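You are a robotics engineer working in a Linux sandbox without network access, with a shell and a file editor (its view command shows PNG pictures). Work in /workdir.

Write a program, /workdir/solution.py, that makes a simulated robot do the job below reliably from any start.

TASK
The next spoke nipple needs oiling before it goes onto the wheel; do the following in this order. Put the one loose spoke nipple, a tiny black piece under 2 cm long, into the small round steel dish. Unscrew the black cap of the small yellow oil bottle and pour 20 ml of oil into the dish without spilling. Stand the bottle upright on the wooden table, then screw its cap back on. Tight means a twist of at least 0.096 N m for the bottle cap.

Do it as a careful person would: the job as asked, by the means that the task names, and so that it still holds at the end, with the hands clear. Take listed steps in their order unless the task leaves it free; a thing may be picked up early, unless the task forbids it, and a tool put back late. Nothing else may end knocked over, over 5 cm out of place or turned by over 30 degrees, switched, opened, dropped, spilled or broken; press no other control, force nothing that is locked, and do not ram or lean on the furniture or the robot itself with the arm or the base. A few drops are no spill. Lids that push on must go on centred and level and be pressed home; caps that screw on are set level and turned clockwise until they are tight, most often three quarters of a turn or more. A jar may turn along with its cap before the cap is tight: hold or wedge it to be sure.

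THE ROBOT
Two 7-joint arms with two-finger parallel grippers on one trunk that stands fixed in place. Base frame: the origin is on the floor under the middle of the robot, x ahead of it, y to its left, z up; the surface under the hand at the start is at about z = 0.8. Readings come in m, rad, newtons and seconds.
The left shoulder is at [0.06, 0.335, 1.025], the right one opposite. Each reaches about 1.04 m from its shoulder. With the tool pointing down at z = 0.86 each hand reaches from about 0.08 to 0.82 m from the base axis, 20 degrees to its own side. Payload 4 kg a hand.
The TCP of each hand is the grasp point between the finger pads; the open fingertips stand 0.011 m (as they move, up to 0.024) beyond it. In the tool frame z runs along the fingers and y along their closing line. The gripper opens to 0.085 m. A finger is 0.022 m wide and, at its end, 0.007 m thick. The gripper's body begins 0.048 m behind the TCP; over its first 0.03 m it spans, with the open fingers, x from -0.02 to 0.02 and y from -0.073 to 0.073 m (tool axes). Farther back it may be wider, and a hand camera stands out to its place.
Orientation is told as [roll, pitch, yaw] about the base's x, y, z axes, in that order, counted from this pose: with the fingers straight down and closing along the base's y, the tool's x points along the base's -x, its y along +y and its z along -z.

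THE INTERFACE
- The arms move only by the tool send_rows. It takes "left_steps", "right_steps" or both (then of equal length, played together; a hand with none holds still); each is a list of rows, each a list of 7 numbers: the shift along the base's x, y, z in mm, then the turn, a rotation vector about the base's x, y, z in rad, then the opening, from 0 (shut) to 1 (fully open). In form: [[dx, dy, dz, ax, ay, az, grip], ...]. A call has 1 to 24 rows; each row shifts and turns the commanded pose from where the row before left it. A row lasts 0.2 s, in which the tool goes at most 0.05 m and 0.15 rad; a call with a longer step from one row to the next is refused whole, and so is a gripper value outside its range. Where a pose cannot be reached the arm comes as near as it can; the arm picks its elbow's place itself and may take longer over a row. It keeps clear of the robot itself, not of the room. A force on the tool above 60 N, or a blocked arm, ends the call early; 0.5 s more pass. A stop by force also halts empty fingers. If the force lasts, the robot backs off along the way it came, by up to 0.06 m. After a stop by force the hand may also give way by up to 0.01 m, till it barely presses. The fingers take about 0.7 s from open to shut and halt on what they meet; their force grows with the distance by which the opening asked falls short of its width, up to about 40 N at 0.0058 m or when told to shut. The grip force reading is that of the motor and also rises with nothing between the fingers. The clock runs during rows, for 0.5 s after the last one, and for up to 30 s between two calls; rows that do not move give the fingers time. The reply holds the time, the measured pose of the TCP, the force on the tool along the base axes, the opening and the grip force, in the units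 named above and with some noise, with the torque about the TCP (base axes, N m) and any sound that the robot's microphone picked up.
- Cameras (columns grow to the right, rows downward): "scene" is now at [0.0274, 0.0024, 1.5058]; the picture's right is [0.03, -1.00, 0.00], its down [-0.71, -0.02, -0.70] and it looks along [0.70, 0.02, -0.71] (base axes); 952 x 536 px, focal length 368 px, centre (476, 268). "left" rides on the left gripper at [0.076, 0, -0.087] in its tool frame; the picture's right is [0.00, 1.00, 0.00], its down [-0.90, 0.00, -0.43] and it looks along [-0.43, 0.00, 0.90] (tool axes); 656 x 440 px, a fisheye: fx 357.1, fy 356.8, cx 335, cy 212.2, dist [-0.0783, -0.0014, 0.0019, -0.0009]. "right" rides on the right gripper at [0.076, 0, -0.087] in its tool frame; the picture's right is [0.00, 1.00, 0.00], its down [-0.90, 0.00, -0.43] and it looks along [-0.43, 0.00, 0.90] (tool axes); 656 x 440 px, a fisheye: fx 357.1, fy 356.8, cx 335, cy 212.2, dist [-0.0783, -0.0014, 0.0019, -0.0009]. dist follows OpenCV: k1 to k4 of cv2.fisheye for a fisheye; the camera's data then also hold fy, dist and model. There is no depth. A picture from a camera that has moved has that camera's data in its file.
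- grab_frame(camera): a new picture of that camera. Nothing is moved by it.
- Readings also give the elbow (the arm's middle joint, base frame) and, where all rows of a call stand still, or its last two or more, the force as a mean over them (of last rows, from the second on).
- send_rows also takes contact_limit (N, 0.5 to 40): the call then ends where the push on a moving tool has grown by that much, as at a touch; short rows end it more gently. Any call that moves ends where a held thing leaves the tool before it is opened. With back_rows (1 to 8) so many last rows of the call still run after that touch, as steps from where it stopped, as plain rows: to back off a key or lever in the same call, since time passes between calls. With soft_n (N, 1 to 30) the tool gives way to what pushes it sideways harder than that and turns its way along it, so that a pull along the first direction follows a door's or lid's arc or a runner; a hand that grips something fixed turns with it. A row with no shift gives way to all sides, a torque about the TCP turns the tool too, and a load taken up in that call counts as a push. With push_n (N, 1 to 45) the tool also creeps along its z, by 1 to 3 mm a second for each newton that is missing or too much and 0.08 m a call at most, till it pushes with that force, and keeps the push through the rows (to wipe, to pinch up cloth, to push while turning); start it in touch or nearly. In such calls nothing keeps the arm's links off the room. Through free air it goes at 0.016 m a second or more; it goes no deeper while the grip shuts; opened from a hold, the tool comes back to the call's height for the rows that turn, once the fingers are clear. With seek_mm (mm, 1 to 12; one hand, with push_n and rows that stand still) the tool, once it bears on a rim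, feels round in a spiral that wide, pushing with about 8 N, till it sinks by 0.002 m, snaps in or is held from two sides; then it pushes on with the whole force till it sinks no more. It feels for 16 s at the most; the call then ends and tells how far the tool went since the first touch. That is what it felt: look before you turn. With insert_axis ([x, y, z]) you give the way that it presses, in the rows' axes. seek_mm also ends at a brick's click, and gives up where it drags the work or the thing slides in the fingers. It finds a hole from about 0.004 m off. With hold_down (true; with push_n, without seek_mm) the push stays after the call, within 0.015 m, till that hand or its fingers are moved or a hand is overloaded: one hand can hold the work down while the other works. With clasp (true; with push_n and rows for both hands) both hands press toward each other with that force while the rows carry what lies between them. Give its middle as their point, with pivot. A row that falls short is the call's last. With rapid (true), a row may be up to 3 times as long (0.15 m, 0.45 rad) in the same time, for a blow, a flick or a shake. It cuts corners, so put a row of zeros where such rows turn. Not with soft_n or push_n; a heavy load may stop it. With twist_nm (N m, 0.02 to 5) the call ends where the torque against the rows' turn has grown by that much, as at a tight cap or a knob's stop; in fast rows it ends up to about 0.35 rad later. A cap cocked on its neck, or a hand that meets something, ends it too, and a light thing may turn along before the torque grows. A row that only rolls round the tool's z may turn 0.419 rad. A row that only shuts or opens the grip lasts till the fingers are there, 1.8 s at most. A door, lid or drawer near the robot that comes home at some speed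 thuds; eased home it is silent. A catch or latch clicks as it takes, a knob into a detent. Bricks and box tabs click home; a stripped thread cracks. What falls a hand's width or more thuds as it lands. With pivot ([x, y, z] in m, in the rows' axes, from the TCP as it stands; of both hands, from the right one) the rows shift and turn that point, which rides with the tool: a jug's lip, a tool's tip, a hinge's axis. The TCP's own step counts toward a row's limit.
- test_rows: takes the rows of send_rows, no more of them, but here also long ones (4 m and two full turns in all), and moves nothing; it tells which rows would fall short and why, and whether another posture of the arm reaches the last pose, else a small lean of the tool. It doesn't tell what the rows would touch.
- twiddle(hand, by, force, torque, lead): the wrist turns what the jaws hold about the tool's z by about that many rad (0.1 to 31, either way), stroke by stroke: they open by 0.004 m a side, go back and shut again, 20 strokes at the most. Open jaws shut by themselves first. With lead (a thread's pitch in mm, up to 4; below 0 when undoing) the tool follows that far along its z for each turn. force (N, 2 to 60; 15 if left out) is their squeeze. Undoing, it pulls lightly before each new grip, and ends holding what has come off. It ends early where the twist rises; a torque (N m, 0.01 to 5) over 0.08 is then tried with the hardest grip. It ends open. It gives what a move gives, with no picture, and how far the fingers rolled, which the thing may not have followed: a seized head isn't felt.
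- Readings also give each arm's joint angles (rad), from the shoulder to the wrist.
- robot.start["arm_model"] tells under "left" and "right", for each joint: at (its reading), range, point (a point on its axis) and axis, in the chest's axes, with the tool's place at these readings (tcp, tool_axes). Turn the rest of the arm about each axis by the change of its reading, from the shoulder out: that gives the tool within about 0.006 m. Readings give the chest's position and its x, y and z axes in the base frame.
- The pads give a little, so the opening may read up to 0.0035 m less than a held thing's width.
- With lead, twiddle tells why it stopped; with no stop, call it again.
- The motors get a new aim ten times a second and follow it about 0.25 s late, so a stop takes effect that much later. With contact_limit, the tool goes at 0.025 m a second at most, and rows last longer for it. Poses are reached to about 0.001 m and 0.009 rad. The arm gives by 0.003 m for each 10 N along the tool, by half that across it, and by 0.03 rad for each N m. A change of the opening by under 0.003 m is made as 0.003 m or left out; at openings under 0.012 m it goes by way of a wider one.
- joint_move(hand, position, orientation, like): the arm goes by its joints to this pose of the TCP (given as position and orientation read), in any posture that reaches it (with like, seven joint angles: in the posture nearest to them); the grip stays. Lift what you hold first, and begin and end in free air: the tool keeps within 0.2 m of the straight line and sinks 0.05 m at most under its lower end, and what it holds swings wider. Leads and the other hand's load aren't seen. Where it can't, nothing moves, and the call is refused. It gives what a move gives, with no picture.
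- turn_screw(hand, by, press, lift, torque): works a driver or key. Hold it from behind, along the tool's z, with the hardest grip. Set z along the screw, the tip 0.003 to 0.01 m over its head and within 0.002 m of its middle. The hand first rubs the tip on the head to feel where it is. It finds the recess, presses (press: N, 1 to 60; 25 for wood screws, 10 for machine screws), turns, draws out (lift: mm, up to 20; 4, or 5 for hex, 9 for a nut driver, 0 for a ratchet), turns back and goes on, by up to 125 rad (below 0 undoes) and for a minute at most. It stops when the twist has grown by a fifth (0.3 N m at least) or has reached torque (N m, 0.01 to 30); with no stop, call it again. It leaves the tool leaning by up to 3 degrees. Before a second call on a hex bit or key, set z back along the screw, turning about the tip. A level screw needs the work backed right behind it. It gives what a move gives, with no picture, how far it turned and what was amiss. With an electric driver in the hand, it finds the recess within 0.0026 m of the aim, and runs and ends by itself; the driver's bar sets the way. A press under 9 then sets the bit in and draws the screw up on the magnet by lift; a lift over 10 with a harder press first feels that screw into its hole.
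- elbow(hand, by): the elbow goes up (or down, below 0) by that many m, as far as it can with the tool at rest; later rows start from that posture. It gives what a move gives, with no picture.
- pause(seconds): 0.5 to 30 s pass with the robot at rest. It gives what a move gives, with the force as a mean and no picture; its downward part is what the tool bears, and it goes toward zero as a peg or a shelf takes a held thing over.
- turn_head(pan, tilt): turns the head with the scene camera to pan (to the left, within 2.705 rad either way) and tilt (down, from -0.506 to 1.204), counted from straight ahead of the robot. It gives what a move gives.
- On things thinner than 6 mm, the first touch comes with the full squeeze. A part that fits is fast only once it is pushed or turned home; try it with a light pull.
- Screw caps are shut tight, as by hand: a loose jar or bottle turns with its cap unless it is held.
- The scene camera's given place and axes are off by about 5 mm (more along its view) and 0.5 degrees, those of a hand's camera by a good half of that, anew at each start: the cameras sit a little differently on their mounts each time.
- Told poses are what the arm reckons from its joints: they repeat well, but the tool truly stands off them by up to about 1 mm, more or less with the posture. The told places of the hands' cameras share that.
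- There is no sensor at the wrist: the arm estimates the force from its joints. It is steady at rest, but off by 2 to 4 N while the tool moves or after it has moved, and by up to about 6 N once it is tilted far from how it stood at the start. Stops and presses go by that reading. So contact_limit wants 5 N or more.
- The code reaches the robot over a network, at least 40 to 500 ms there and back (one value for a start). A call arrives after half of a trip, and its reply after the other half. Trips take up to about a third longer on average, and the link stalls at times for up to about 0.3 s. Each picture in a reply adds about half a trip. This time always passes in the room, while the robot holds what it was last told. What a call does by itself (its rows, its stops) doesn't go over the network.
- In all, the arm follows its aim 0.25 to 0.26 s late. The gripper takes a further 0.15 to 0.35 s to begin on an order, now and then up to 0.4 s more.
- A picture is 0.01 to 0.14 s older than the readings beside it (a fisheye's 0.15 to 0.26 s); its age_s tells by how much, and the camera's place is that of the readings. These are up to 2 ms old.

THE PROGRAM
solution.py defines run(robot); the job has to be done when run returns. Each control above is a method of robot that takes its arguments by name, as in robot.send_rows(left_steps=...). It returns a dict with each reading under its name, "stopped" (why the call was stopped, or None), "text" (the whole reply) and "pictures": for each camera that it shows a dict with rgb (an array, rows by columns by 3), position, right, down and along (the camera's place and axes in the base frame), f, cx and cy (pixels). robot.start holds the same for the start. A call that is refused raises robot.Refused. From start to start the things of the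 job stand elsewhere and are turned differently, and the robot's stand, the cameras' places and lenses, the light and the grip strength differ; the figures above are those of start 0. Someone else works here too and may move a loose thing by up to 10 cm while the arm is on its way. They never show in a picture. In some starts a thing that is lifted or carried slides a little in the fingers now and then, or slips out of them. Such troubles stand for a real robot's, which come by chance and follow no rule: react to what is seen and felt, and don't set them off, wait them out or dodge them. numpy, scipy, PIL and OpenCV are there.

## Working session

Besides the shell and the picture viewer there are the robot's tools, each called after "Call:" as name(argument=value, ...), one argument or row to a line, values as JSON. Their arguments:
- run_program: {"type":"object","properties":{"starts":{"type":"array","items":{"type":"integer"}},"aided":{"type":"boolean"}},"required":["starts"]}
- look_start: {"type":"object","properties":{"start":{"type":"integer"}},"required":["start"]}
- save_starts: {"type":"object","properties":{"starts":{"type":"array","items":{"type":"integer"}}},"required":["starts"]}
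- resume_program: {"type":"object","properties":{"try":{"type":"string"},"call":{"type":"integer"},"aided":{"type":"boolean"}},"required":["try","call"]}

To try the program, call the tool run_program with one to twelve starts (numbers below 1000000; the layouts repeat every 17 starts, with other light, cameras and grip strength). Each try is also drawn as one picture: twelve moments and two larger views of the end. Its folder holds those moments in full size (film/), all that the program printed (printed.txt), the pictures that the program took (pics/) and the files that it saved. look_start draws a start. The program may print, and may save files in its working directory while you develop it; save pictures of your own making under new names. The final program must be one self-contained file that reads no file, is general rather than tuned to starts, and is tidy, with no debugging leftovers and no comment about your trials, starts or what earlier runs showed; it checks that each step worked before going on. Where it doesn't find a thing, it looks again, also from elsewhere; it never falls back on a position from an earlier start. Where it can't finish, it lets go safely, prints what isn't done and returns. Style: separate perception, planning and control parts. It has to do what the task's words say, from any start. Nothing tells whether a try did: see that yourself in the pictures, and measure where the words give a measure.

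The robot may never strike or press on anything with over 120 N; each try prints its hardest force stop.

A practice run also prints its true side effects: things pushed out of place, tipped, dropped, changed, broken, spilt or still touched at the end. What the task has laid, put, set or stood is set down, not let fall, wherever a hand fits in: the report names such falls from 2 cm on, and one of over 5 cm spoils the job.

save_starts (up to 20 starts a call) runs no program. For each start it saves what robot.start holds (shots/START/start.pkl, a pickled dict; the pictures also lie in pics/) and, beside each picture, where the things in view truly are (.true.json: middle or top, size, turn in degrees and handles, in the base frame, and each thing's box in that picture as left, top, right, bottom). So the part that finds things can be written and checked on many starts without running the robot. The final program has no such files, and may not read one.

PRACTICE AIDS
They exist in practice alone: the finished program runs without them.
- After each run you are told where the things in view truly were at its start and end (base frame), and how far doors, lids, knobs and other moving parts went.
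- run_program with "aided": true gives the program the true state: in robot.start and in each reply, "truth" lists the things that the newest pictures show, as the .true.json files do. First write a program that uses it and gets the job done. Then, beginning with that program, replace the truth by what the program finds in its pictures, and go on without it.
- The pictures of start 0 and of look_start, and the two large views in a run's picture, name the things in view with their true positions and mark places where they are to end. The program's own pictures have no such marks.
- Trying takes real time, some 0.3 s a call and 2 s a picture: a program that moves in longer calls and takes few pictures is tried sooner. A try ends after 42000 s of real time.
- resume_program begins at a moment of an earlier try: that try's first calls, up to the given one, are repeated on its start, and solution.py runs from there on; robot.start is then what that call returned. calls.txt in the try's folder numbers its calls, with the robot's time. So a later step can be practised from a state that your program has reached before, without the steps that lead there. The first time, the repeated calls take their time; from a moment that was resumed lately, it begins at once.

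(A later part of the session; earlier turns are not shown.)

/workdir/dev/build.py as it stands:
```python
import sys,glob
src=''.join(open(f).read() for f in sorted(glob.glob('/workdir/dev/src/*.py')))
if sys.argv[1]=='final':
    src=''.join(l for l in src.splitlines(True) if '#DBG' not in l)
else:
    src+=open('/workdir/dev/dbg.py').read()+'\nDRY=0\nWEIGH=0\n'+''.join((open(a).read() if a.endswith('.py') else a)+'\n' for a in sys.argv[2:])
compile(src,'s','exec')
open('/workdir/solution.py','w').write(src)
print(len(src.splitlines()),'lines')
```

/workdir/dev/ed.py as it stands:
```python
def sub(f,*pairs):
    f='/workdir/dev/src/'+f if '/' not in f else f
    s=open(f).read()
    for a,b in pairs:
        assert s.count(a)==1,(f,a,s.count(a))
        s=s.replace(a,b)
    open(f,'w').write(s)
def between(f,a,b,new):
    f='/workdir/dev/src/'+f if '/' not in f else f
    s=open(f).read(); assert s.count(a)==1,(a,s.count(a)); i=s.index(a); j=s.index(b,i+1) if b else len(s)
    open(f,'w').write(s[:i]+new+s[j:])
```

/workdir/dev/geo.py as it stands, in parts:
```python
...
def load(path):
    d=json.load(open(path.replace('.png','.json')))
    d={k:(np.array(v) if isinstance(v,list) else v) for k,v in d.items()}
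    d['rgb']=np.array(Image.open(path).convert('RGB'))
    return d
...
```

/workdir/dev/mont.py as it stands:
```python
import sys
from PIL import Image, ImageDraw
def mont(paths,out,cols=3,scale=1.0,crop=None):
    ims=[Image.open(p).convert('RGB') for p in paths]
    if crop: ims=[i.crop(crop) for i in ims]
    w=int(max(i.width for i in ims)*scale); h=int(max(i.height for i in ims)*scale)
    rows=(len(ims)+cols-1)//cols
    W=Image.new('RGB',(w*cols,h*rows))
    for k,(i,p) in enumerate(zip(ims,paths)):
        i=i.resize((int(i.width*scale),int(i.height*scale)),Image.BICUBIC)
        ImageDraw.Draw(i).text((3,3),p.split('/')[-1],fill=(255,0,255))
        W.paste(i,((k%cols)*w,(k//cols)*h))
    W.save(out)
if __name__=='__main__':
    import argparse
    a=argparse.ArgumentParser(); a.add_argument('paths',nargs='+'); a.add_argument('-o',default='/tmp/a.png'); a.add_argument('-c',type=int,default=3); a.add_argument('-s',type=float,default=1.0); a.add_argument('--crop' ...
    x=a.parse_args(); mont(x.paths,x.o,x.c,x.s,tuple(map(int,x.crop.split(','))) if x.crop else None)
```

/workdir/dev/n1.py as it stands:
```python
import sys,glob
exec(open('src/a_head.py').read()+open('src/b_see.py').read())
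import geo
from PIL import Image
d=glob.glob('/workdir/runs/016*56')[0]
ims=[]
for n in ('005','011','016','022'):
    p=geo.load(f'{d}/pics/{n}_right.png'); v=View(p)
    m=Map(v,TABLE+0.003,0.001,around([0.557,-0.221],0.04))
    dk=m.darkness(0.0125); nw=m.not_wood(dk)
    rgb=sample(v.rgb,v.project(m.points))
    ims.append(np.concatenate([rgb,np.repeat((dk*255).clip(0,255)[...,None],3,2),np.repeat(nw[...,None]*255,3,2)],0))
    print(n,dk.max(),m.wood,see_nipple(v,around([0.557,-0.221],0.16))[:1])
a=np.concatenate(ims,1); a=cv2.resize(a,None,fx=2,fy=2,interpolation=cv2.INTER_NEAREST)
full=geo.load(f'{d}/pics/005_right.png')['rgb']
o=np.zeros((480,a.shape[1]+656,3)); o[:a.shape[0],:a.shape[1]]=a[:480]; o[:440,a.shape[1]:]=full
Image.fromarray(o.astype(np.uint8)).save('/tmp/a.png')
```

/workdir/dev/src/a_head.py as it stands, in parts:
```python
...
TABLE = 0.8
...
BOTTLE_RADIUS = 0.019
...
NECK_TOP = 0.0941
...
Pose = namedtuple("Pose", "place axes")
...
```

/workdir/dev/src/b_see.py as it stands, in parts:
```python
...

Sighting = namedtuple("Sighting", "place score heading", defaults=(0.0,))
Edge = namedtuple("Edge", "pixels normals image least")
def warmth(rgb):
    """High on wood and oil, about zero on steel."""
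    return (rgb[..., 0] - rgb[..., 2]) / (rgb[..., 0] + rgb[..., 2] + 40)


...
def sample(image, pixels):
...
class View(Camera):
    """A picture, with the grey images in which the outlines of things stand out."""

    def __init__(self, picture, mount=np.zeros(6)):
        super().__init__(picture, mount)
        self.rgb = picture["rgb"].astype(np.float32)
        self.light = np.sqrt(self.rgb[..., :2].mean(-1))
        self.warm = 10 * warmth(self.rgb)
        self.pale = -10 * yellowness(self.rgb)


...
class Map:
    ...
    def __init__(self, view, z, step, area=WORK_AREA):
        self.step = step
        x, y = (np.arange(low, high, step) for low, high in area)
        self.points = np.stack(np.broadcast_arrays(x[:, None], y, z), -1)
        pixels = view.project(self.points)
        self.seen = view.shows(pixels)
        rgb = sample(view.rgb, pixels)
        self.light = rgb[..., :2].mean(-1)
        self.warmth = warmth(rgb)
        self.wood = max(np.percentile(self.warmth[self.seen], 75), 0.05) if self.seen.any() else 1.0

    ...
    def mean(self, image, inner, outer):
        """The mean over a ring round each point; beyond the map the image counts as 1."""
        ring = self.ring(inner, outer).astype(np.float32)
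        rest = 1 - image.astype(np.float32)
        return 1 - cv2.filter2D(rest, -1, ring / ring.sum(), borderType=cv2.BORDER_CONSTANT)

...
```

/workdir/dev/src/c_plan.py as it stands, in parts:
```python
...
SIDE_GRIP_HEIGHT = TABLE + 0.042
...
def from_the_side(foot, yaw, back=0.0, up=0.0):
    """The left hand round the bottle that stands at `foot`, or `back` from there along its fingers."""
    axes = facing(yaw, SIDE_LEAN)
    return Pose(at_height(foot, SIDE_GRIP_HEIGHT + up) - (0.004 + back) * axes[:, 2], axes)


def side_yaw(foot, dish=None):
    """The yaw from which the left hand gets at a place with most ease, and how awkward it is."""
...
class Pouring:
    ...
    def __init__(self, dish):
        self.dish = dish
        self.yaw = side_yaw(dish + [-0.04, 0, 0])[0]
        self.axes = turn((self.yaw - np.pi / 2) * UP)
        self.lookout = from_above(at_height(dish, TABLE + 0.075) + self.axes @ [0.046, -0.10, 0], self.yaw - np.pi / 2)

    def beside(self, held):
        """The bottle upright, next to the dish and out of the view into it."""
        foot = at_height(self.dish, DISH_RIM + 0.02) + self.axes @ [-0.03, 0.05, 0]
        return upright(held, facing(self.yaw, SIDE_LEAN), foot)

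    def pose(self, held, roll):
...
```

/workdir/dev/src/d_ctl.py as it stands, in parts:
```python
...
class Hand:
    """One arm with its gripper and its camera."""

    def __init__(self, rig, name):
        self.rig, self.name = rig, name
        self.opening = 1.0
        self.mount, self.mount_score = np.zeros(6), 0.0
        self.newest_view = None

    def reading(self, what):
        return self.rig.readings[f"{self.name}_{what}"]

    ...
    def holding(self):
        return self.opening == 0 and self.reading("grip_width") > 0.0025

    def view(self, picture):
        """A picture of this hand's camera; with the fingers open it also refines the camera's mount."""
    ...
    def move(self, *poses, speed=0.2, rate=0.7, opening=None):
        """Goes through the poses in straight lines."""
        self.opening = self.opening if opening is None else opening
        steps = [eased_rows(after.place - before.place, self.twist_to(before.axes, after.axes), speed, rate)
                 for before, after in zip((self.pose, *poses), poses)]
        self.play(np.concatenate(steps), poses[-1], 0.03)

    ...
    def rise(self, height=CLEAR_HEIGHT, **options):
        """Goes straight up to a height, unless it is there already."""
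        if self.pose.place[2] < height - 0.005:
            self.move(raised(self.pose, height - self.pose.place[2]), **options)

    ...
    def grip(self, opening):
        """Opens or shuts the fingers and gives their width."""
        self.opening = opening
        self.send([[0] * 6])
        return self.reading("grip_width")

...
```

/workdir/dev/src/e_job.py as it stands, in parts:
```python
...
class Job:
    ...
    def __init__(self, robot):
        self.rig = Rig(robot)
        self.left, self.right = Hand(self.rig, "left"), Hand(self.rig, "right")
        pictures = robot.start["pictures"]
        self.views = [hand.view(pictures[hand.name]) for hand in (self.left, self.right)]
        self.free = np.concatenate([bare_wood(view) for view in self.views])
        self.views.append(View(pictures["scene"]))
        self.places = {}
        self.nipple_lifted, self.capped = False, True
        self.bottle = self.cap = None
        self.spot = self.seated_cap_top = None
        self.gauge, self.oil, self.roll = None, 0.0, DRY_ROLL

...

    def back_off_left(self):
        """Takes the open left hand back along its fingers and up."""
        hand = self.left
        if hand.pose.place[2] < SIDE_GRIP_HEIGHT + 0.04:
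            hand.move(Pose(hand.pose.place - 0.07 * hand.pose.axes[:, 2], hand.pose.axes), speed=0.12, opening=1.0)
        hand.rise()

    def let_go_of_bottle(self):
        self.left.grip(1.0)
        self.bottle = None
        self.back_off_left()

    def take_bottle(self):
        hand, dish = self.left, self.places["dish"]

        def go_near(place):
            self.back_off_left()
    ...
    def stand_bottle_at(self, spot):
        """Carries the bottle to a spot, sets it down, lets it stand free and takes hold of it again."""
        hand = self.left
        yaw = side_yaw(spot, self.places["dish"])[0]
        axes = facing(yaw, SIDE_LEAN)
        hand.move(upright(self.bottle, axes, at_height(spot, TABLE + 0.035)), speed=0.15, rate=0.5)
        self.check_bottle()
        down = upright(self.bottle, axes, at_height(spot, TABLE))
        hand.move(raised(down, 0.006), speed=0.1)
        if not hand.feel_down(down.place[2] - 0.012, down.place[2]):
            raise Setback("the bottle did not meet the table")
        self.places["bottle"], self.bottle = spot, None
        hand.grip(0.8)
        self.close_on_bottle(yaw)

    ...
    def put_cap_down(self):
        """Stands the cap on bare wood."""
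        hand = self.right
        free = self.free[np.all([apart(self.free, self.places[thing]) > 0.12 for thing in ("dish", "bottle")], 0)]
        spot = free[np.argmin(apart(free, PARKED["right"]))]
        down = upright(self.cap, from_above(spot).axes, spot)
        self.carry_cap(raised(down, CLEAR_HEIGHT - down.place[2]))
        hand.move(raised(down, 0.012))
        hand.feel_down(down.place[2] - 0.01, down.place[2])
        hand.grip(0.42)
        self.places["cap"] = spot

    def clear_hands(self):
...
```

View /tmp/a.png

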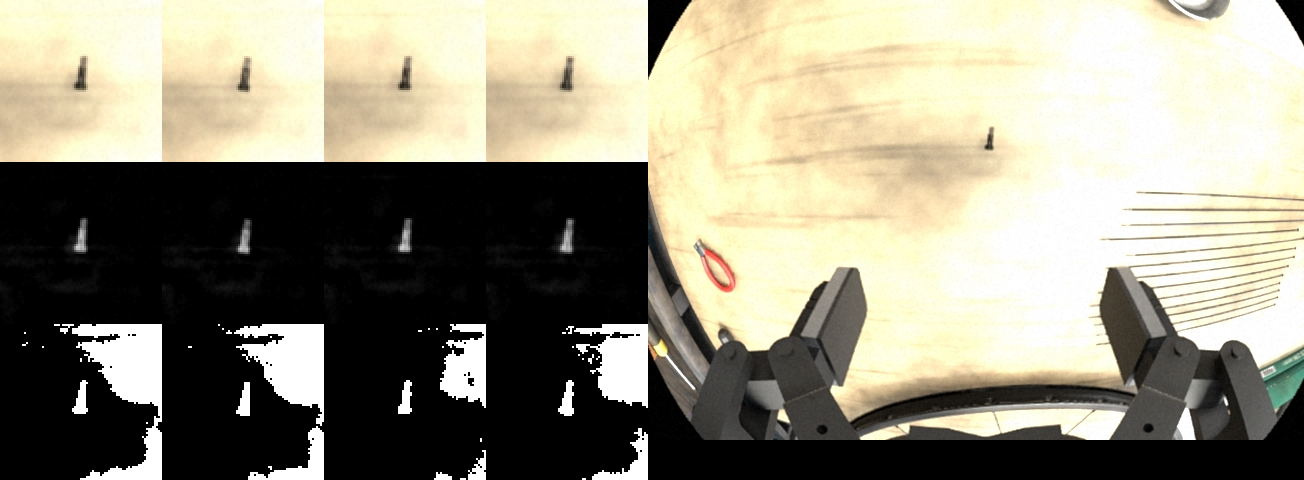

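```bash
cd /workdir/runs; for d in 016*; do n=$(grep "held cap" $d/log.txt | head -1 | sed 's/\[ *\([0-9]*\).*/\1/'); ls $d/pics/*_right.png | awk -F/ -v n=$n '{k=substr($3,1,3)+0; if (k>=n-1 && !d) {print; d=1}}'; done > /tmp/l.txt; cat /tmp/l.txt; cd /workdir/runs; python3 ../dev/mont.py $(cat /tmp/l.txt) -s 0.5 -c 4
```

```text
016_start51/pics/057_right.png
016_start52/pics/061_right.png
016_start53/pics/078_right.png
016_start54/pics/058_right.png
016_start55/pics/063_right.png
016_start56/pics/098_right.png
016_start57/pics/075_right.png
016_start58/pics/080_right.png
016_start59/pics/054_right.png
016_start60/pics/059_right.png
016_start61/pics/062_right.png
016_start62/pics/073_right.png
```

View /tmp/a.png

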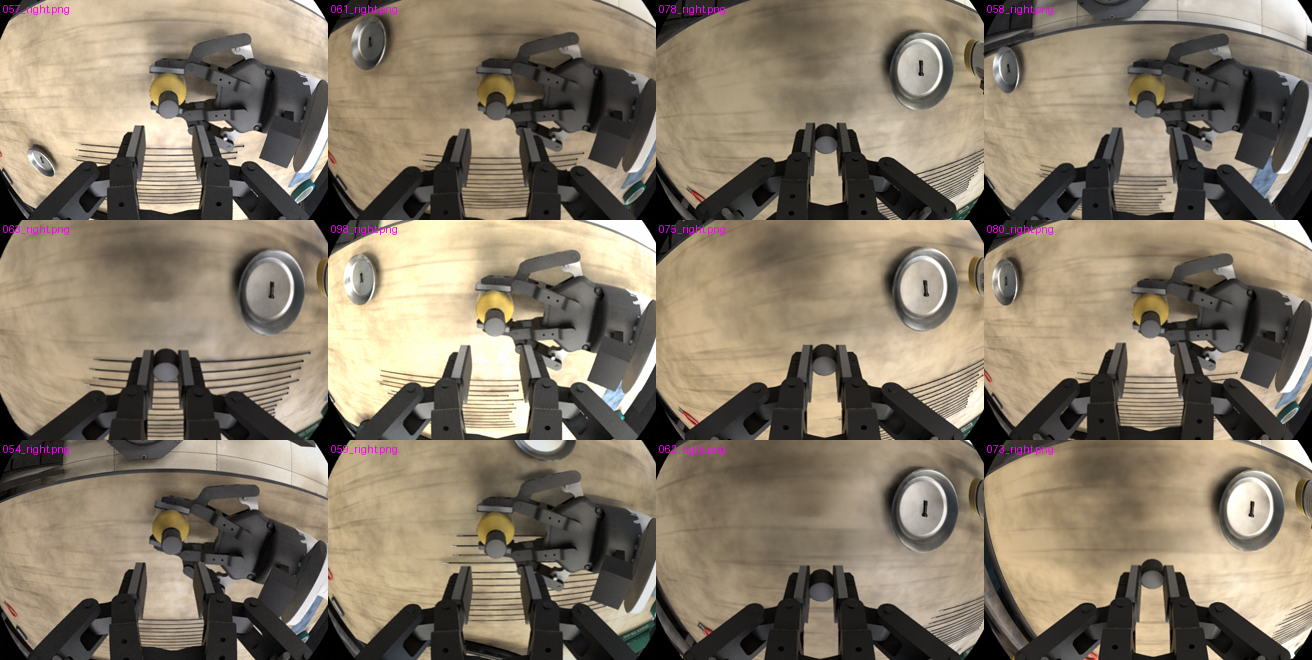

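```bash
cd /workdir/runs; ls 016_start56/pics/*right.png | tail -6; ls 016_start51/pics/*right.png | tail -6; python3 ../dev/mont.py $(ls 016_start56/pics/*right.png | tail -4 | head -2) $(ls 016_start51/pics/*right.png | tail -4| head -2) -s 0.9 -c 2
```

```text
016_start56/pics/072_right.png
016_start56/pics/098_right.png
016_start56/pics/111_right.png
016_start56/pics/116_right.png
016_start56/pics/130_right.png
016_start56/pics/134_right.png
016_start51/pics/031_right.png
016_start51/pics/057_right.png
016_start51/pics/072_right.png
016_start51/pics/076_right.png
016_start51/pics/090_right.png
016_start51/pics/094_right.png
```

View /tmp/a.png

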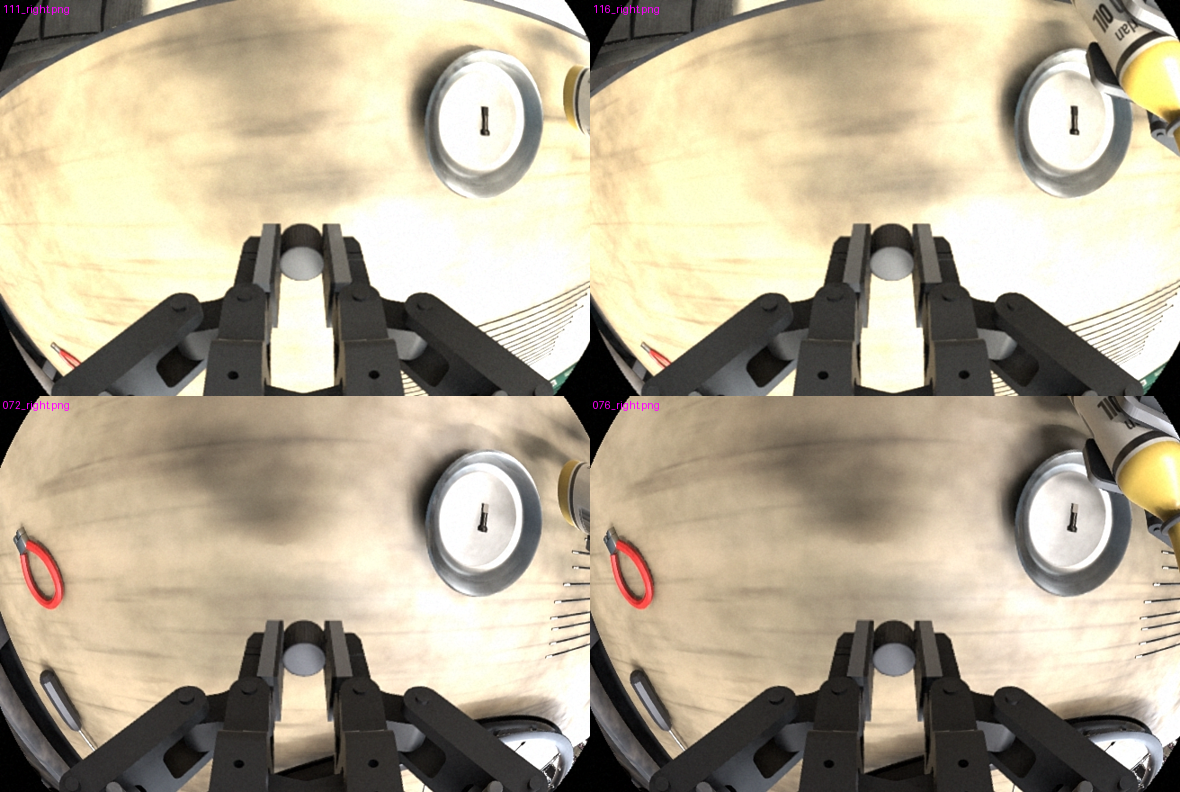

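```bash
cd /workdir/dev; python3 - <<'E'
import geo,numpy as np
r=geo.load('/workdir/runs/016_start56/pics/111_right.png')['rgb']
for y,x in ((250,600),(260,480),(110,520),(150,560),(200,200),(300,250),(60,300),(190,540),(140,590)):
    print((y,x),r[y-3:y+4,x-3:x+4].reshape(-1,3).mean(0).round(),r[y-3:y+4,x-3:x+4].reshape(-1,3).std(0).round(1))
import glob
for f in sorted(glob.glob('/workdir/shots/*/pics/000_right.png')+glob.glob('/workdir/runs/016*/pics/000_right.png')):
    o=[]
    for c in ('right','left'):
        r=geo.load(f.replace('right',c))['rgb']; o.append('%.2f'%(r[...,:2].min(-1)>240).mean())
    print(f.split('/')[3],*o,end=' | ')
E
sed -n 1,60p g1.py
```

```text
(250, 600) [254. 254. 233.] [1.  1.2 5. ]
(260, 480) [254. 254. 254.] [1.5 1.2 1.1]
(110, 520) [254. 254. 254.] [1.  1.2 1.2]
(150, 560) [254. 254. 235.] [1.4 1.7 3.9]
(200, 200) [254. 239. 189.] [1.3 3.6 3.3]
(300, 250) [254. 254. 221.] [1.1 1.1 4.2]
(60, 300) [182. 164. 133.] [3.7 3.5 2.9]
(190, 540) [214. 208. 194.] [36.4 38.2 39.7]
(140, 590) [ 97. 104. 105.] [2.7 2.  2.4]
016_start51 0.27 0.00 | 016_start52 0.00 0.00 | 016_start53 0.03 0.00 | 016_start54 0.02 0.00 | 016_start55 0.00 0.00 | 016_start56 0.52 0.01 | 016_start57 0.03 0.00 | 016_start58 0.02 0.01 | 016_start59 0.00 0.01 | 016_start60 0.00 0.02 | 016_start61 0.02 0.01 | 016_start62 0.24 0.01 | 0 0.23 0.01 | 1 0.03 0.01 | 10 0.07 0.00 | 11 0.01 0.02 | 12 0.03 0.01 | 13 0.03 0.01 | 14 0.00 0.02 | 15 0.05 0.01 | 16 0.02 0.00 | 17 0.00 0.01 | 18 0.00 0.00 | 19 0.08 0.01 | 2 0.00 0.03 | 20 0.04 0.00 | 21 0.15 0.01 | 22 0.01 0.01 | 23 0.01 0.00 | 24 0.02 0.02 | 25 0.01 0.01 | 26 0.00 0.01 | 27 0.03 0.04 | 28 0.00 0.01 | 29 0.05 0.03 | 3 0.10 0.00 | 30 0.01 0.00 | 31 0.04 0.00 | 32 0.03 0.00 | 33 0.02 0.00 | 34 0.01 0.07 | 35 0.02 0.00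 | 36 0.00 0.01 | 4 0.03 0.01 | 41 0.02 0.01 | 5 0.13 0.01 | 6 0.00 0.01 | 7 0.03 0.01 | 8 0.00 0.01 | 9 0.01 0.00 | import sys,glob,pickle,re
exec(open('/workdir/dev/src/a_head.py').read()+open('/workdir/dev/src/b_see.py').read()+open('/workdir/dev/src/c_plan.py').read())
dbg=lambda *a:None
np.set_printoptions(precision=2,suppress=True,linewidth=220)
def frames(run):
    log=open(run+'/log.txt').read()
    tags={int(m.group(1)):m.group(2) for m in re.finditer(r'\[ *(\d+) +[\d.]+\] (?:pour )?(\S+) .*oil ',log)}
    out=[]
    for f in sorted(glob.glob(run+'/f*_right.pkl')):
        pic,rd,mount,held=pickle.load(open(f,'rb')); n=int(f.split('/f')[-1][:3])
        tool=Pose(np.array(rd['left_position']),Rotation.from_euler('xyz',rd['left_orientation']).as_matrix()@TOOL_DOWN)
        out.append((n,tags.get(n,'dry'),View(pic,mount),tool,Held(*held),rd['t']))
    T=np.array(eval(re.search(r'sight dish.*T (\[[^]]*\])',log).group(1)))
    return out,T
sys.path.insert(0,'/workdir/dev')
```

```bash
cd /workdir/dev; python3 - <<'E'
from ed import *
sub('b_see.py',
("""        self.warm = 10 * warmth(self.rgb)
""","""        glare = ndimage.binary_opening(self.rgb[..., :2].min(-1) > 240, iterations=3)
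        self.warm = 10 * np.where(glare, np.maximum(warmth(self.rgb), GLARE_WARMTH), warmth(self.rgb))
"""),
("""        rgb = sample(view.rgb, pixels)
        self.light = rgb[..., :2].mean(-1)
        self.warmth = warmth(rgb)
""","""        self.light = sample(view.light, pixels) ** 2
        self.warmth = sample(view.warm, pixels) / 10
"""),
('''Sighting = namedtuple("Sighting"''','''GLARE_WARMTH = 0.13

Sighting = namedtuple("Sighting"'''),
('''    """A picture, with the grey images in which the outlines of things stand out."""''','''    """A picture, with the grey images in which outlines stand out; wide glare counts as wood."""'''))
E
python3 n1.py; python3 tdet.py | tail -42
```

```text
005 0.7957254607101967 0.13157947 [Sighting(place=array([ 0.55553704, -0.22062963,  0.803     ]), score=np.float64(0.7661550042334277), heading=np.float64(3.05405186452139))]
011 0.7924225905845905 0.1320844 [Sighting(place=array([ 0.55625532, -0.22023404,  0.803     ]), score=np.float64(0.6143980140976917), heading=np.float64(2.9218884770220366))]
016 0.8205057101779514 0.13481355 [Sighting(place=array([ 0.55602, -0.22064,  0.803  ]), score=np.float64(0.6618285942091078), heading=np.float64(3.0397791079403826))]
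022 0.7687003072102865 0.13319033 [Sighting(place=array([ 0.55507937, -0.22074603,  0.803     ]), score=np.float64(0.9515502555948654), heading=np.float64(3.003056480808042))]
 0 q 0.82 1.00 | n 94/17 46/ 6 52/16 OK | d 75/18  0/30 63/27 OK | b 94/ 0 60/ 0 93/26 OK 1.3s
 1 q 0.95 1.00 | n 98/16 51/23 87/40 OK | d 98/26 75/17 86/14 OK | b 100/ 0 84/ 0 85/36 OK 1.4s
 2 q 0.80 1.00 | n 69/11 89/13 85/17 OK | d 83/29 70/22  0/25 OK | b 85/ 0 78/ 0 90/48 OK 1.3s
 3 q 0.84 0.93 | n 44/44 71/12 63/19 OK | d 56/20  0/24 75/25 OK | b 95/ 0 71/ 0 88/ 0 OK 1.2s
 4 q 0.85 1.00 | n 78/19 90/ 8 83/13 OK | d 87/25 72/19  0/ 0 OK | b 100/ 0 100/ 0 99/ 0 OK 1.3s
 5 q 0.90 1.00 | n 81/10 75/13 75/23 OK | d 80/27  0/30 78/ 0 OK | b 100/ 0 77/ 0 73/28 OK 1.6s
 6 q 0.90 1.00 | n 99/19 79/40 47/26 OK | d 86/22 66/26 71/ 0 OK | b 93/ 0 80/ 0 100/ 0 OK 1.3s
 7 q 0.92 1.00 | n 66/10 70/10 81/19 OK | d 65/15 75/25 86/18 OK | b 100/ 0 82/ 0 96/36 OK 1.2s
 8 q 0.92 0.94 | n 60/13 65/35 54/12 OK | d 68/21 65/25 93/ 9 OK | b 100/ 0 100/ 0 100/ 0 OK 1.4s
 9 q 0.90 1.00 | n 97/12 69/16 63/20 OK | d 77/21 83/29 80/ 0 OK | b 94/ 0 84/ 0 72/35 OK 1.4s
10 q 0.92 1.00 | n 67/10 83/12 72/12 OK | d 85/22 71/16 92/14 OK | b 100/ 0 94/ 0 100/28 OK 1.2s
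11 q 0.96 1.00 | n 97/11 74/18 90/33 OK | d 81/ 0 99/18 82/ 0 OK | b 99/ 0 83/ 0 100/ 0 OK 1.3s
12 q 0.82 1.00 | n 25/ 6 67/18 31/13 OK | d 82/20 80/28 84/24 OK | b 94/ 0 71/ 0 88/27 OK 1.5s
13 q 0.72 1.00 | n 94/18 68/18 84/37 OK | d 95/24 70/26  0/30 OK | b 100/ 0 76/ 0 100/ 0 OK 1.5s
14 q 0.74 0.94 | n 62/19 82/18 88/18 OK | d 81/25 75/27  0/36 OK | b 100/ 0 81/ 0 95/ 0 OK 1.3s
15 q 0.94 1.00 | n 98/13 92/ 9 20/ 8 OK | d 73/14  0/40 76/13 OK | b 100/ 0 84/ 0 100/36 OK 1.4s
16 q 0.76 1.00 | n 39/ 6 46/19 79/17 OK | d 81/26 80/15  0/ 0 OK | b 71/ 0 96/ 0 77/ 0 OK 1.4s
17 q 0.89 0.92 | n 93/11 84/17 47/22 OK | d 75/23 82/29 79/23 OK | b 98/ 0 70/ 0 88/29 OK 1.4s
18 q 0.94 1.00 | n 69/11 64/23 83/49 OK | d 89/25 65/25 92/ 0 OK | b 87/ 0 80/ 0 73/26 OK 1.4s
19 q 0.93 1.00 | n 97/13 68/21 60/21 OK | d 95/24  0/19 78/ 0 OK | b 87/ 0 76/ 0 80/32 OK 1.4s
20 q 0.81 1.00 | n 95/12 76/26 84/16 OK | d 74/23  0/25 78/23 OK | b 100/ 0 66/ 0 80/ 0 OK 1.3s
21 q 0.96 1.00 | n 82/19 65/19 88/15 OK | d  0/24 82/21  0/ 9 OK | b 100/ 0 100/ 0 96/ 0 OK 1.2s
22 q 0.96 1.00 | n 91/16 77/15 74/21 OK | d 84/25 87/29  0/28 OK | b 96/ 0 69/ 0 81/35 OK 1.5s
23 q 0.82 1.00 | n 39/13 60/20 76/40 OK | d 86/15 93/21  0/34 OK | b 96/ 0 88/ 0 81/29 OK 1.2s
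24 q 0.95 1.00 | n 51/ 8 93/36 80/28 OK | d 79/26  0/18 95/ 0 OK | b 100/ 0 84/ 0 78/31 OK 1.4s
25 q 0.79 1.00 | n 53/ 9 80/24 77/16 OK | d 65/26 85/15 100/ 0 OK | b 97/ 0 99/ 0 100/29 OK 1.3s
26 q 0.94 1.00 | n 83/11 71/20 95/13 OK | d 86/15 88/ 0  0/13 OK | b 94/ 0 73/ 0 63/26 OK 1.2s
27 q 0.95 1.00 | n 60/19 79/13 51/25 OK | d 86/18  0/34 86/ 0 OK | b 100/ 0 83/ 0 100/ 0 OK 1.2s
28 q 0.85 0.95 | n 98/11 57/14 90/20 OK | d 97/25 49/17 87/22 OK | b 100/ 0 25/ 0 91/ 0 OK 1.2s
29 q 0.96 0.95 | n 22/19 53/12 21/18 OK | d 80/21  0/22 85/ 0 OK | b 97/ 0 80/ 0 90/33 OK 1.5s
30 q 0.75 1.00 | n 29/ 7 91/15  0/75 OK | d 73/21 85/15  0/84 OK | b 100/ 0 95/ 0  0/97 OK 1.2s
31 q 0.70 0.89 | n  0/ 6 61/13 76/14 OK | d 78/18  0/29 100/14 OK | b  0/ 0 85/ 0 97/29 OK 1.4s
32 q 1.00 1.00 | n 98/12 72/14 51/11 OK | d 81/25  0/28 77/21 OK | b 100/ 0 80/ 0 100/34 OK 1.5s
33 q 0.93 1.00 | n 58/10 69/19 64/17 OK | d 84/28 90/22 85/ 0 OK | b 100/ 0 92/ 0 93/25 OK 1.3s
34 q 0.94 1.00 | n 56/ 8 42/14 81/13 OK | d 64/28 77/27 84/16 OK | b 97/ 0 73/ 0 79/31 OK 1.5s
35 q 0.95 1.00 | n 98/20 88/22 88/43 OK | d 96/20  0/19 92/16 OK | b 94/ 0 84/26 95/ 0 OK 1.4s
36 q 0.91 1.00 | n 72/12 69/11 63/15 OK | d 81/19 75/25 80/19 OK | b 98/ 0 80/ 0 84/26 OK 1.2s
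41 q 0.87 1.00 | n 90/10 90/25  0/39 OK | d 82/ 0 83/33 87/ 0 OK | b 100/ 0 91/ 0 76/34 OK 1.3s
n [1.9 3.5 8.9]
d [2.6 4.1 7.2]
b [1.9 3.6 8.1]
```

```bash
cd /workdir/dev; python3 - <<'E'
from ed import *
sub('d_ctl.py',
("""    def __init__(self, rig, name):
        self.rig, self.name = rig, name
""","""    def __init__(self, rig, name, thinnest_load):
        self.rig, self.name, self.thinnest_load = rig, name, thinnest_load
"""),
("""self.reading("grip_width") > 0.0025
""","""self.reading("grip_width") > self.thinnest_load
"""))
sub('e_job.py',
("""Hand(self.rig, "left"), Hand(self.rig, "right")""","""Hand(self.rig, "left", 1.7 * BOTTLE_RADIUS), Hand(self.rig, "right", 0.0025)"""),
('''    def back_off_left(self):
        """Takes the open left hand back along its fingers and up."""
        hand = self.left
        if hand.pose.place[2] < SIDE_GRIP_HEIGHT + 0.04:
            hand.move(Pose(hand.pose.place - 0.07 * hand.pose.axes[:, 2], hand.pose.axes), speed=0.12, opening=1.0)
        hand.rise()

    def let_go_of_bottle(self):
        self.left.grip(1.0)
        self.bottle = None
        self.back_off_left()
''','''    def let_go_of_bottle(self):
        """Opens the left hand and takes it back along its fingers and up."""
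        hand = self.left
        if hand.opening < 1:
            hand.grip(1.0)
        if hand.pose.place[2] < TABLE + NECK_TOP + 0.015:
            hand.move(Pose(hand.pose.place - 0.07 * hand.pose.axes[:, 2], hand.pose.axes), speed=0.12)
        hand.rise()
'''),
("""            self.back_off_left()
            hand.move(from_the_side(place, side_yaw(place, dish)[0], back=0.12, up=0.08), opening=1.0)

""","""            hand.move(from_the_side(place, side_yaw(place, dish)[0], back=0.12, up=0.08))

        self.let_go_of_bottle()
"""),
("""        self.places["bottle"], self.bottle = spot, None
""","""        self.places["bottle"] = spot
"""),
("""        self.places["cap"] = spot
""",""))
sub('c_plan.py',("[-0.03, 0.05, 0]","[-0.035, 0.058, 0]"))
E
python3 - <<'E'
import pickle
d=pickle.load(open('/workdir/shots/0/start.pkl','rb'))
for h in ('left','right'):
    m=d['arm_model'][h]
    print(m.keys() if isinstance(m,dict) else len(m))
    js=m['joints'] if 'joints' in m else m
    print([j['range'] for j in js])
E
python3 build.py dev WEIGH=1
```

```text
dict_keys(['at', 'range', 'point', 'axis', 'slides', 'tcp', 'tool_axes'])
1447 linesTraceback (most recent call last):
  File "<stdin>", line 7, in <module>
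TypeError: string indices must be integers, not 'str'
```

```bash
cd /workdir/dev; python3 - <<'E'
import pickle
d=pickle.load(open('/workdir/shots/0/start.pkl','rb'))
for h in ('left','right'): print(d['arm_model'][h]['range'])
E
```

```text
[[-3.05433, 3.05433], [-2.19911, 2.19911], [-3.05433, 3.05433], [0.03491, 2.53073], [-3.05433, 3.05433], [-2.04204, 2.04204], [-3.05433, 3.05433]]
[[-3.05433, 3.05433], [-2.19911, 2.19911], [-3.05433, 3.05433], [0.03491, 2.53073], [-3.05433, 3.05433], [-2.04204, 2.04204], [-3.05433, 3.05433]]
```

Call:
run_program(
  starts=[56,51,62,54,59,60],
  aided=true,
)

```text
start 56: the program ran to its end; ended at 192 s after 124 calls; force stops 0; side effects: nipple was dropped, not set down; picture: runs/017_start56/film.png
truly, at the start (base frame, m): spoke nipple middle [0.557, -0.221, 0.803], turned -91.0 degrees; nipple dish middle [0.407, -0.072, 0.811], turned -97.0 degrees; oil bottle middle [0.521, 0.261, 0.846], turned -54.0 degrees; lacing table top [0.69, -0.03, 0.8], turned -90.0 degrees; bottle cap middle [0.521, 0.261, 0.888], turned -54.0 degrees; spoke middle [0.598, 0.044, 0.802], turned 176.0 degrees; spoke middle [0.612, 0.034, 0.802], turned 4.0 degrees; spoke middle [0.626, 0.035, 0.802], turned 177.0 degrees; spoke middle [0.654, 0.047, 0.802], turned 5.0 degrees; spoke middle [0.639, 0.018, 0.802], turned 4.0 degrees; spoke middle [0.667, 0.029, 0.802], turned 4.0 degrees; shop rag middle [0.675, 0.452, 0.801], its own corners [[0.571, 0.494, 0.801], [0.572, 0.494, 0.803], [0.771, 0.503, 0.802], [0.77, 0.505, 0.801]], 52% lying open; spoke middle [0.681, 0.036, 0.802], turned 177.0 degrees; spoke middle [0.695, 0.028, 0.802], turned 177.0 degrees; spoke middle [0.71, 0.022, 0.802], turned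 178.0 degrees; spoke middle [0.724, 0.024, 0.802], turned 178.0 degrees
truly, at the end (base frame, m): nipple dish middle [0.407, -0.072, 0.811], turned -97.0 degrees; oil bottle middle [0.519, -0.778, 0.924], turned -119.0 degrees; lacing table top [0.69, -0.03, 0.8], turned -90.0 degrees; bottle cap middle [0.519, -0.778, 0.966], turned -119.0 degrees; kitchen scale tare button middle [0.495, -0.724, 0.879], slid to -0.0 (shut 0.0, open 0.002); kitchen scale middle [0.55, -0.81, 0.869], turned 180.0 degrees; large sprocket middle [0.28, -0.78, 0.861], turned -90.0 degrees; pliers middle [0.402, -0.997, 0.868], turned 10.0 degrees; flat screwdriver middle [0.83, -0.73, 0.875], turned 5.0 degrees; small sprocket middle [0.28, -0.9, 0.861], turned -90.0 degrees; nipple box lid middle [0.829, -0.887, 0.912], turned to -0.0 degrees (shut 0.0, open 150.0); torch middle [0.62, -1.07, 0.882], turned -10.0 degrees; nipple box middle [0.83, -0.89, 0.885], turned -90.0 degrees; spoke key middle [0.683, -0.532, 0.804], turned 30.0 degrees; shop rag middle [0.675, 0.452, 0.801], its own corners [[0.571, 0.494, 0.801], [0.572, 0.494, 0.803], [0.771, 0.503, 0.802], [0.77, 0.505, 0.801]], 52% lying open; grease brush middle [0.826, -0.995, 0.864], turned 0.0 degrees
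truly, parts that move: kitchen scale tare button slides from 0 (shut) to 2 (open) mm: -0 at the start, -0 to -0 on the way, -0 at the end; nipple box lid turns from 0 (shut) to 150 (open) degrees: -0 at the start, -0 to -0 on the way, -0 at the end
Setback: the right hand fell short of its place.
Setback: the right hand fell short of its place.
Setback: the dish is nowhere to be seen.
Setback: the right hand fell short of its place.
Setback: the right hand was stopped in row 7 (right hand): the held thing left the tool; the commanded pose is now the measured one.
Not done: put the nipple into the dish; unscrew the cap; pour the oil; stand the bottle on the table; screw the cap back on.

start 51: the program ran to its end; ended at 416 s after 236 calls; force stops 0; side effects: none; picture: runs/017_start51/film.png
truly, at the start (base frame, m): nipple dish middle [0.655, -0.176, 0.811], turned 51.0 degrees; oil bottle middle [0.553, 0.348, 0.846], turned -78.0 degrees; lacing table top [0.69, 0.02, 0.8], turned -90.0 degrees; bottle cap middle [0.553, 0.348, 0.888], turned -78.0 degrees; spoke middle [0.598, 0.094, 0.802], turned 176.0 degrees; spoke middle [0.612, 0.084, 0.802], turned 4.0 degrees; spoke middle [0.639, 0.068, 0.802], turned 4.0 degrees; spoke middle [0.626, 0.085, 0.802], turned 177.0 degrees; spoke middle [0.667, 0.079, 0.802], turned 4.0 degrees; spoke middle [0.654, 0.097, 0.802], turned 5.0 degrees
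truly, at the end (base frame, m): nipple dish middle [0.655, -0.176, 0.811], turned 51.0 degrees; oil bottle middle [0.53, -0.746, 0.924], turned -144.0 degrees; lacing table top [0.69, 0.02, 0.8], turned -90.0 degrees; bottle cap middle [0.53, -0.746, 0.967], turned -56.0 degrees; kitchen scale tare button middle [0.495, -0.674, 0.879], slid to -0.0 (shut 0.0, open 0.002); kitchen scale middle [0.55, -0.76, 0.869], turned 180.0 degrees; spoke middle [0.598, 0.094, 0.802], turned 176.0 degrees; spoke middle [0.612, 0.084, 0.802], turned 4.0 degrees; spoke middle [0.626, 0.085, 0.802], turned 177.0 degrees; spoke middle [0.654, 0.097, 0.802], turned 5.0 degrees; spoke middle [0.639, 0.068, 0.802], turned 4.0 degrees; spoke middle [0.667, 0.079, 0.802], turned 4.0 degrees; spoke middle [0.681, 0.086, 0.802], turned 177.0 degrees; spoke middle [0.695, 0.078, 0.802], turned 177.0 degrees; spoke middle [0.71, 0.072, 0.802], turned 178.0 degrees; spoke middle [0.724, 0.074, 0.802], turned 178.0 degrees
truly, parts that move: kitchen scale tare button slides from 0 (shut) to 2 (open) mm: -0 at the start, -0 to -0 on the way, -0 at the end
Setback: the dish is nowhere to be seen.
Done, with about 19 ml of oil in the dish.

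start 62: the program ran to its end; ended at 359 s after 198 calls; force stops 0; side effects: none; picture: runs/017_start62/film.png
truly, at the start (base frame, m): nipple dish middle [0.356, -0.244, 0.811], turned -33.0 degrees; oil bottle middle [0.456, 0.216, 0.846], turned 169.0 degrees; lacing table top [0.64, 0.02, 0.8], turned -90.0 degrees; bottle cap middle [0.456, 0.216, 0.888], turned 169.0 degrees; spoke middle [0.562, 0.084, 0.802], turned 4.0 degrees; spoke middle [0.589, 0.068, 0.802], turned 4.0 degrees; spoke middle [0.548, 0.094, 0.802], turned 176.0 degrees; spoke middle [0.576, 0.085, 0.802], turned 177.0 degrees; spoke middle [0.617, 0.079, 0.802], turned 4.0 degrees; spoke middle [0.604, 0.097, 0.802], turned 5.0 degrees; spoke middle [0.631, 0.086, 0.802], turned 177.0 degrees; spoke middle [0.645, 0.078, 0.802], turned 177.0 degrees; spoke middle [0.66, 0.072, 0.802], turned 178.0 degrees
truly, at the end (base frame, m): nipple dish middle [0.356, -0.244, 0.811], turned -33.0 degrees; oil bottle middle [0.482, -0.745, 0.924], turned 99.0 degrees; lacing table top [0.64, 0.02, 0.8], turned -90.0 degrees; bottle cap middle [0.482, -0.745, 0.967], turned -169.0 degrees; kitchen scale tare button middle [0.445, -0.674, 0.879], slid to -0.0 (shut 0.0, open 0.002); kitchen scale middle [0.5, -0.76, 0.869], turned 180.0 degrees; spoke middle [0.548, 0.094, 0.802], turned 176.0 degrees; spoke middle [0.562, 0.084, 0.802], turned 4.0 degrees; spoke middle [0.576, 0.085, 0.802], turned 177.0 degrees; spoke middle [0.604, 0.097, 0.802], turned 5.0 degrees; spoke middle [0.589, 0.068, 0.802], turned 4.0 degrees; spoke middle [0.617, 0.079, 0.802], turned 4.0 degrees; spoke middle [0.631, 0.086, 0.802], turned 177.0 degrees; large sprocket middle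 [0.23, -0.73, 0.861], turned -90.0 degrees; spoke middle [0.645, 0.078, 0.802], turned 177.0 degrees; pliers middle [0.352, -0.947, 0.868], turned 10.0 degrees
truly, parts that move: kitchen scale tare button slides from 0 (shut) to 2 (open) mm: -0 at the start, -0 to -0 on the way, -0 at the end
Done, with about 20 ml of oil in the dish.

start 54: the program ran to its end; ended at 453 s after 182 calls; force stops 0; side effects: none; picture: runs/017_start54/film.png
truly, at the start (base frame, m): spoke nipple middle [0.507, -0.171, 0.803], turned -91.0 degrees; nipple dish middle [0.324, -0.045, 0.811], turned 73.0 degrees; oil bottle middle [0.411, 0.347, 0.846], turned -133.0 degrees; lacing table top [0.64, 0.02, 0.8], turned -90.0 degrees; bottle cap middle [0.411, 0.347, 0.888], turned -133.0 degrees; shop rag middle [0.625, 0.502, 0.801], its own corners [[0.521, 0.544, 0.801], [0.522, 0.544, 0.803], [0.721, 0.553, 0.802], [0.72, 0.555, 0.801]], 52% lying open; spoke middle [0.548, 0.094, 0.802], turned 176.0 degrees; spoke middle [0.562, 0.084, 0.802], turned 4.0 degrees; spoke middle [0.576, 0.085, 0.802], turned 177.0 degrees; spoke middle [0.589, 0.068, 0.802], turned 4.0 degrees; spoke middle [0.604, 0.097, 0.802], turned 5.0 degrees; spoke middle [0.617, 0.079, 0.802], turned 4.0 degrees; spoke middle [0.631, 0.086, 0.802], turned 177.0 degrees; rim tape middle [0.78, 0.56, 0.816], turned -90.0 degrees; spoke middle [0.645, 0.078, 0.802], turned 177.0 degrees; spoke middle [0.66, 0.072, 0.802], turned 178.0 degrees
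truly, at the end (base frame, m): nipple dish middle [0.324, -0.045, 0.811], turned 73.0 degrees; oil bottle middle [0.481, -0.746, 0.924], turned 157.0 degrees; lacing table top [0.64, 0.02, 0.8], turned -90.0 degrees; bottle cap middle [0.481, -0.746, 0.967], turned -56.0 degrees; kitchen scale tare button middle [0.445, -0.674, 0.879], slid to -0.0 (shut 0.0, open 0.002); kitchen scale middle [0.5, -0.76, 0.869], turned 180.0 degrees; spoke middle [0.548, 0.094, 0.802], turned 176.0 degrees; large sprocket middle [0.23, -0.73, 0.861], turned -90.0 degrees; spoke middle [0.562, 0.084, 0.802], turned 4.0 degrees; pliers middle [0.352, -0.947, 0.868], turned 10.0 degrees; spoke middle [0.576, 0.085, 0.802], turned 177.0 degrees; flat screwdriver middle [0.78, -0.68, 0.875], turned 5.0 degrees; small sprocket middle [0.23, -0.85, 0.861], turned -90.0 degrees; spoke middle [0.604, 0.097, 0.802], turned 5.0 degrees; spoke middle [0.589, 0.068, 0.802], turned 4.0 degrees; nipple box lid middle [0.779, -0.837, 0.912], turned to -0.0 degrees (shut 0.0, open 150.0)
truly, parts that move: kitchen scale tare button slides from 0 (shut) to 2 (open) mm: -0 at the start, -0 to -0 on the way, -0 at the end; nipple box lid turns from 0 (shut) to 150 (open) degrees: -0 at the start, -0 to -0 on the way, -0 at the end
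Done, with about 19 ml of oil in the dish.

start 59: the program ran to its end; ended at 246 s after 149 calls; force stops 0; side effects: spoke oil tipped; picture: runs/017_start59/film.png
truly, at the start (base frame, m): nipple dish middle [0.596, -0.093, 0.811], turned 17.0 degrees; oil bottle middle [0.343, 0.121, 0.846], turned 97.0 degrees; lacing table top [0.64, 0.07, 0.8], turned -90.0 degrees; bottle cap middle [0.343, 0.121, 0.888], turned 97.0 degrees; spoke middle [0.548, 0.144, 0.802], turned 176.0 degrees; spoke middle [0.562, 0.134, 0.802], turned 4.0 degrees; spoke middle [0.576, 0.135, 0.802], turned 177.0 degrees; spoke middle [0.589, 0.118, 0.802], turned 4.0 degrees; spoke middle [0.604, 0.147, 0.802], turned 5.0 degrees; spoke middle [0.617, 0.129, 0.802], turned 4.0 degrees; spoke middle [0.631, 0.136, 0.802], turned 177.0 degrees; spoke middle [0.645, 0.128, 0.802], turned 177.0 degrees
truly, at the end (base frame, m): nipple dish middle [0.558, -0.137, 0.811], turned 9.0 degrees; oil bottle middle [0.406, -0.459, 0.819], turned -10.0 degrees; lacing table top [0.64, 0.07, 0.8], turned -90.0 degrees; kitchen scale tare button middle [0.445, -0.624, 0.879], slid to -0.0 (shut 0.0, open 0.002); kitchen scale middle [0.5, -0.71, 0.869], turned -180.0 degrees; large sprocket middle [0.23, -0.68, 0.861], turned -90.0 degrees; pliers middle [0.352, -0.897, 0.868], turned 10.0 degrees; flat screwdriver middle [0.78, -0.63, 0.875], turned 5.0 degrees; small sprocket middle [0.23, -0.8, 0.861], turned -90.0 degrees; bottle cap middle [0.413, -0.418, 0.819], turned -10.0 degrees; nipple box lid middle [0.779, -0.787, 0.912], turned to -0.0 degrees (shut 0.0, open 150.0); torch middle [0.57, -0.97, 0.882], turned -10.0 degrees; nipple box middle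 [0.78, -0.79, 0.885], turned -90.0 degrees; spoke key middle [0.633, -0.432, 0.804], turned 30.0 degrees; shop rag middle [0.625, 0.552, 0.801], its own corners [[0.521, 0.594, 0.801], [0.522, 0.594, 0.803], [0.721, 0.603, 0.802], [0.72, 0.606, 0.801]], 52% lying open; grease brush middle [0.776, -0.895, 0.864], turned 0.0 degrees
truly, parts that move: kitchen scale tare button slides from 0 (shut) to 2 (open) mm: -0 at the start, -0 to -0 on the way, -0 at the end; nipple box lid turns from 0 (shut) to 150 (open) degrees: -0 at the start, -0 to -0 on the way, -0 at the end
Setback: the right hand was stopped in row 8 (right hand): the held thing left the tool; the commanded pose is now the measured one.
Setback: the bottle is nowhere to be seen.
Setback: the bottle is nowhere to be seen.
Setback: the bottle is nowhere to be seen.
Setback: the bottle is nowhere to be seen.
Not done: unscrew the cap; pour the oil; stand the bottle on the table; screw the cap back on.

start 60: the program ran to its end; ended at 377 s after 191 calls; force stops 0; side effects: none; picture: runs/017_start60/film.png
truly, at the start (base frame, m): nipple dish middle [0.454, 0.058, 0.811], turned -156.0 degrees; oil bottle middle [0.551, 0.107, 0.846], turned 154.0 degrees; lacing table top [0.69, 0.02, 0.8], turned -90.0 degrees; bottle cap middle [0.551, 0.107, 0.888], turned 154.0 degrees; spoke middle [0.598, 0.094, 0.802], turned 176.0 degrees
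truly, at the end (base frame, m): nipple dish middle [0.454, 0.058, 0.811], turned -156.0 degrees; oil bottle middle [0.529, -0.746, 0.924], turned 87.0 degrees; lacing table top [0.69, 0.02, 0.8], turned -90.0 degrees; bottle cap middle [0.529, -0.746, 0.966], turned 176.0 degrees; kitchen scale tare button middle [0.495, -0.674, 0.879], slid to -0.0 (shut 0.0, open 0.002); spoke middle [0.598, 0.094, 0.802], turned 176.0 degrees; spoke middle [0.612, 0.084, 0.802], turned 4.0 degrees; kitchen scale middle [0.55, -0.76, 0.869], turned 180.0 degrees; spoke middle [0.626, 0.085, 0.802], turned 177.0 degrees; spoke middle [0.639, 0.068, 0.802], turned 4.0 degrees; spoke middle [0.654, 0.097, 0.802], turned 5.0 degrees; spoke middle [0.667, 0.079, 0.802], turned 4.0 degrees; spoke middle [0.681, 0.086, 0.802], turned 177.0 degrees; spoke middle [0.695, 0.078, 0.802], turned 177.0 degrees; spoke middle [0.71, 0.072, 0.802], turned 178.0 degrees; spoke middle [0.724, 0.074, 0.802], turned 178.0 degrees
truly, parts that move: kitchen scale tare button slides from 0 (shut) to 2 (open) mm: -0 at the start, -0 to -0 on the way, -0 at the end
Done, with about 19 ml of oil in the dish.
```

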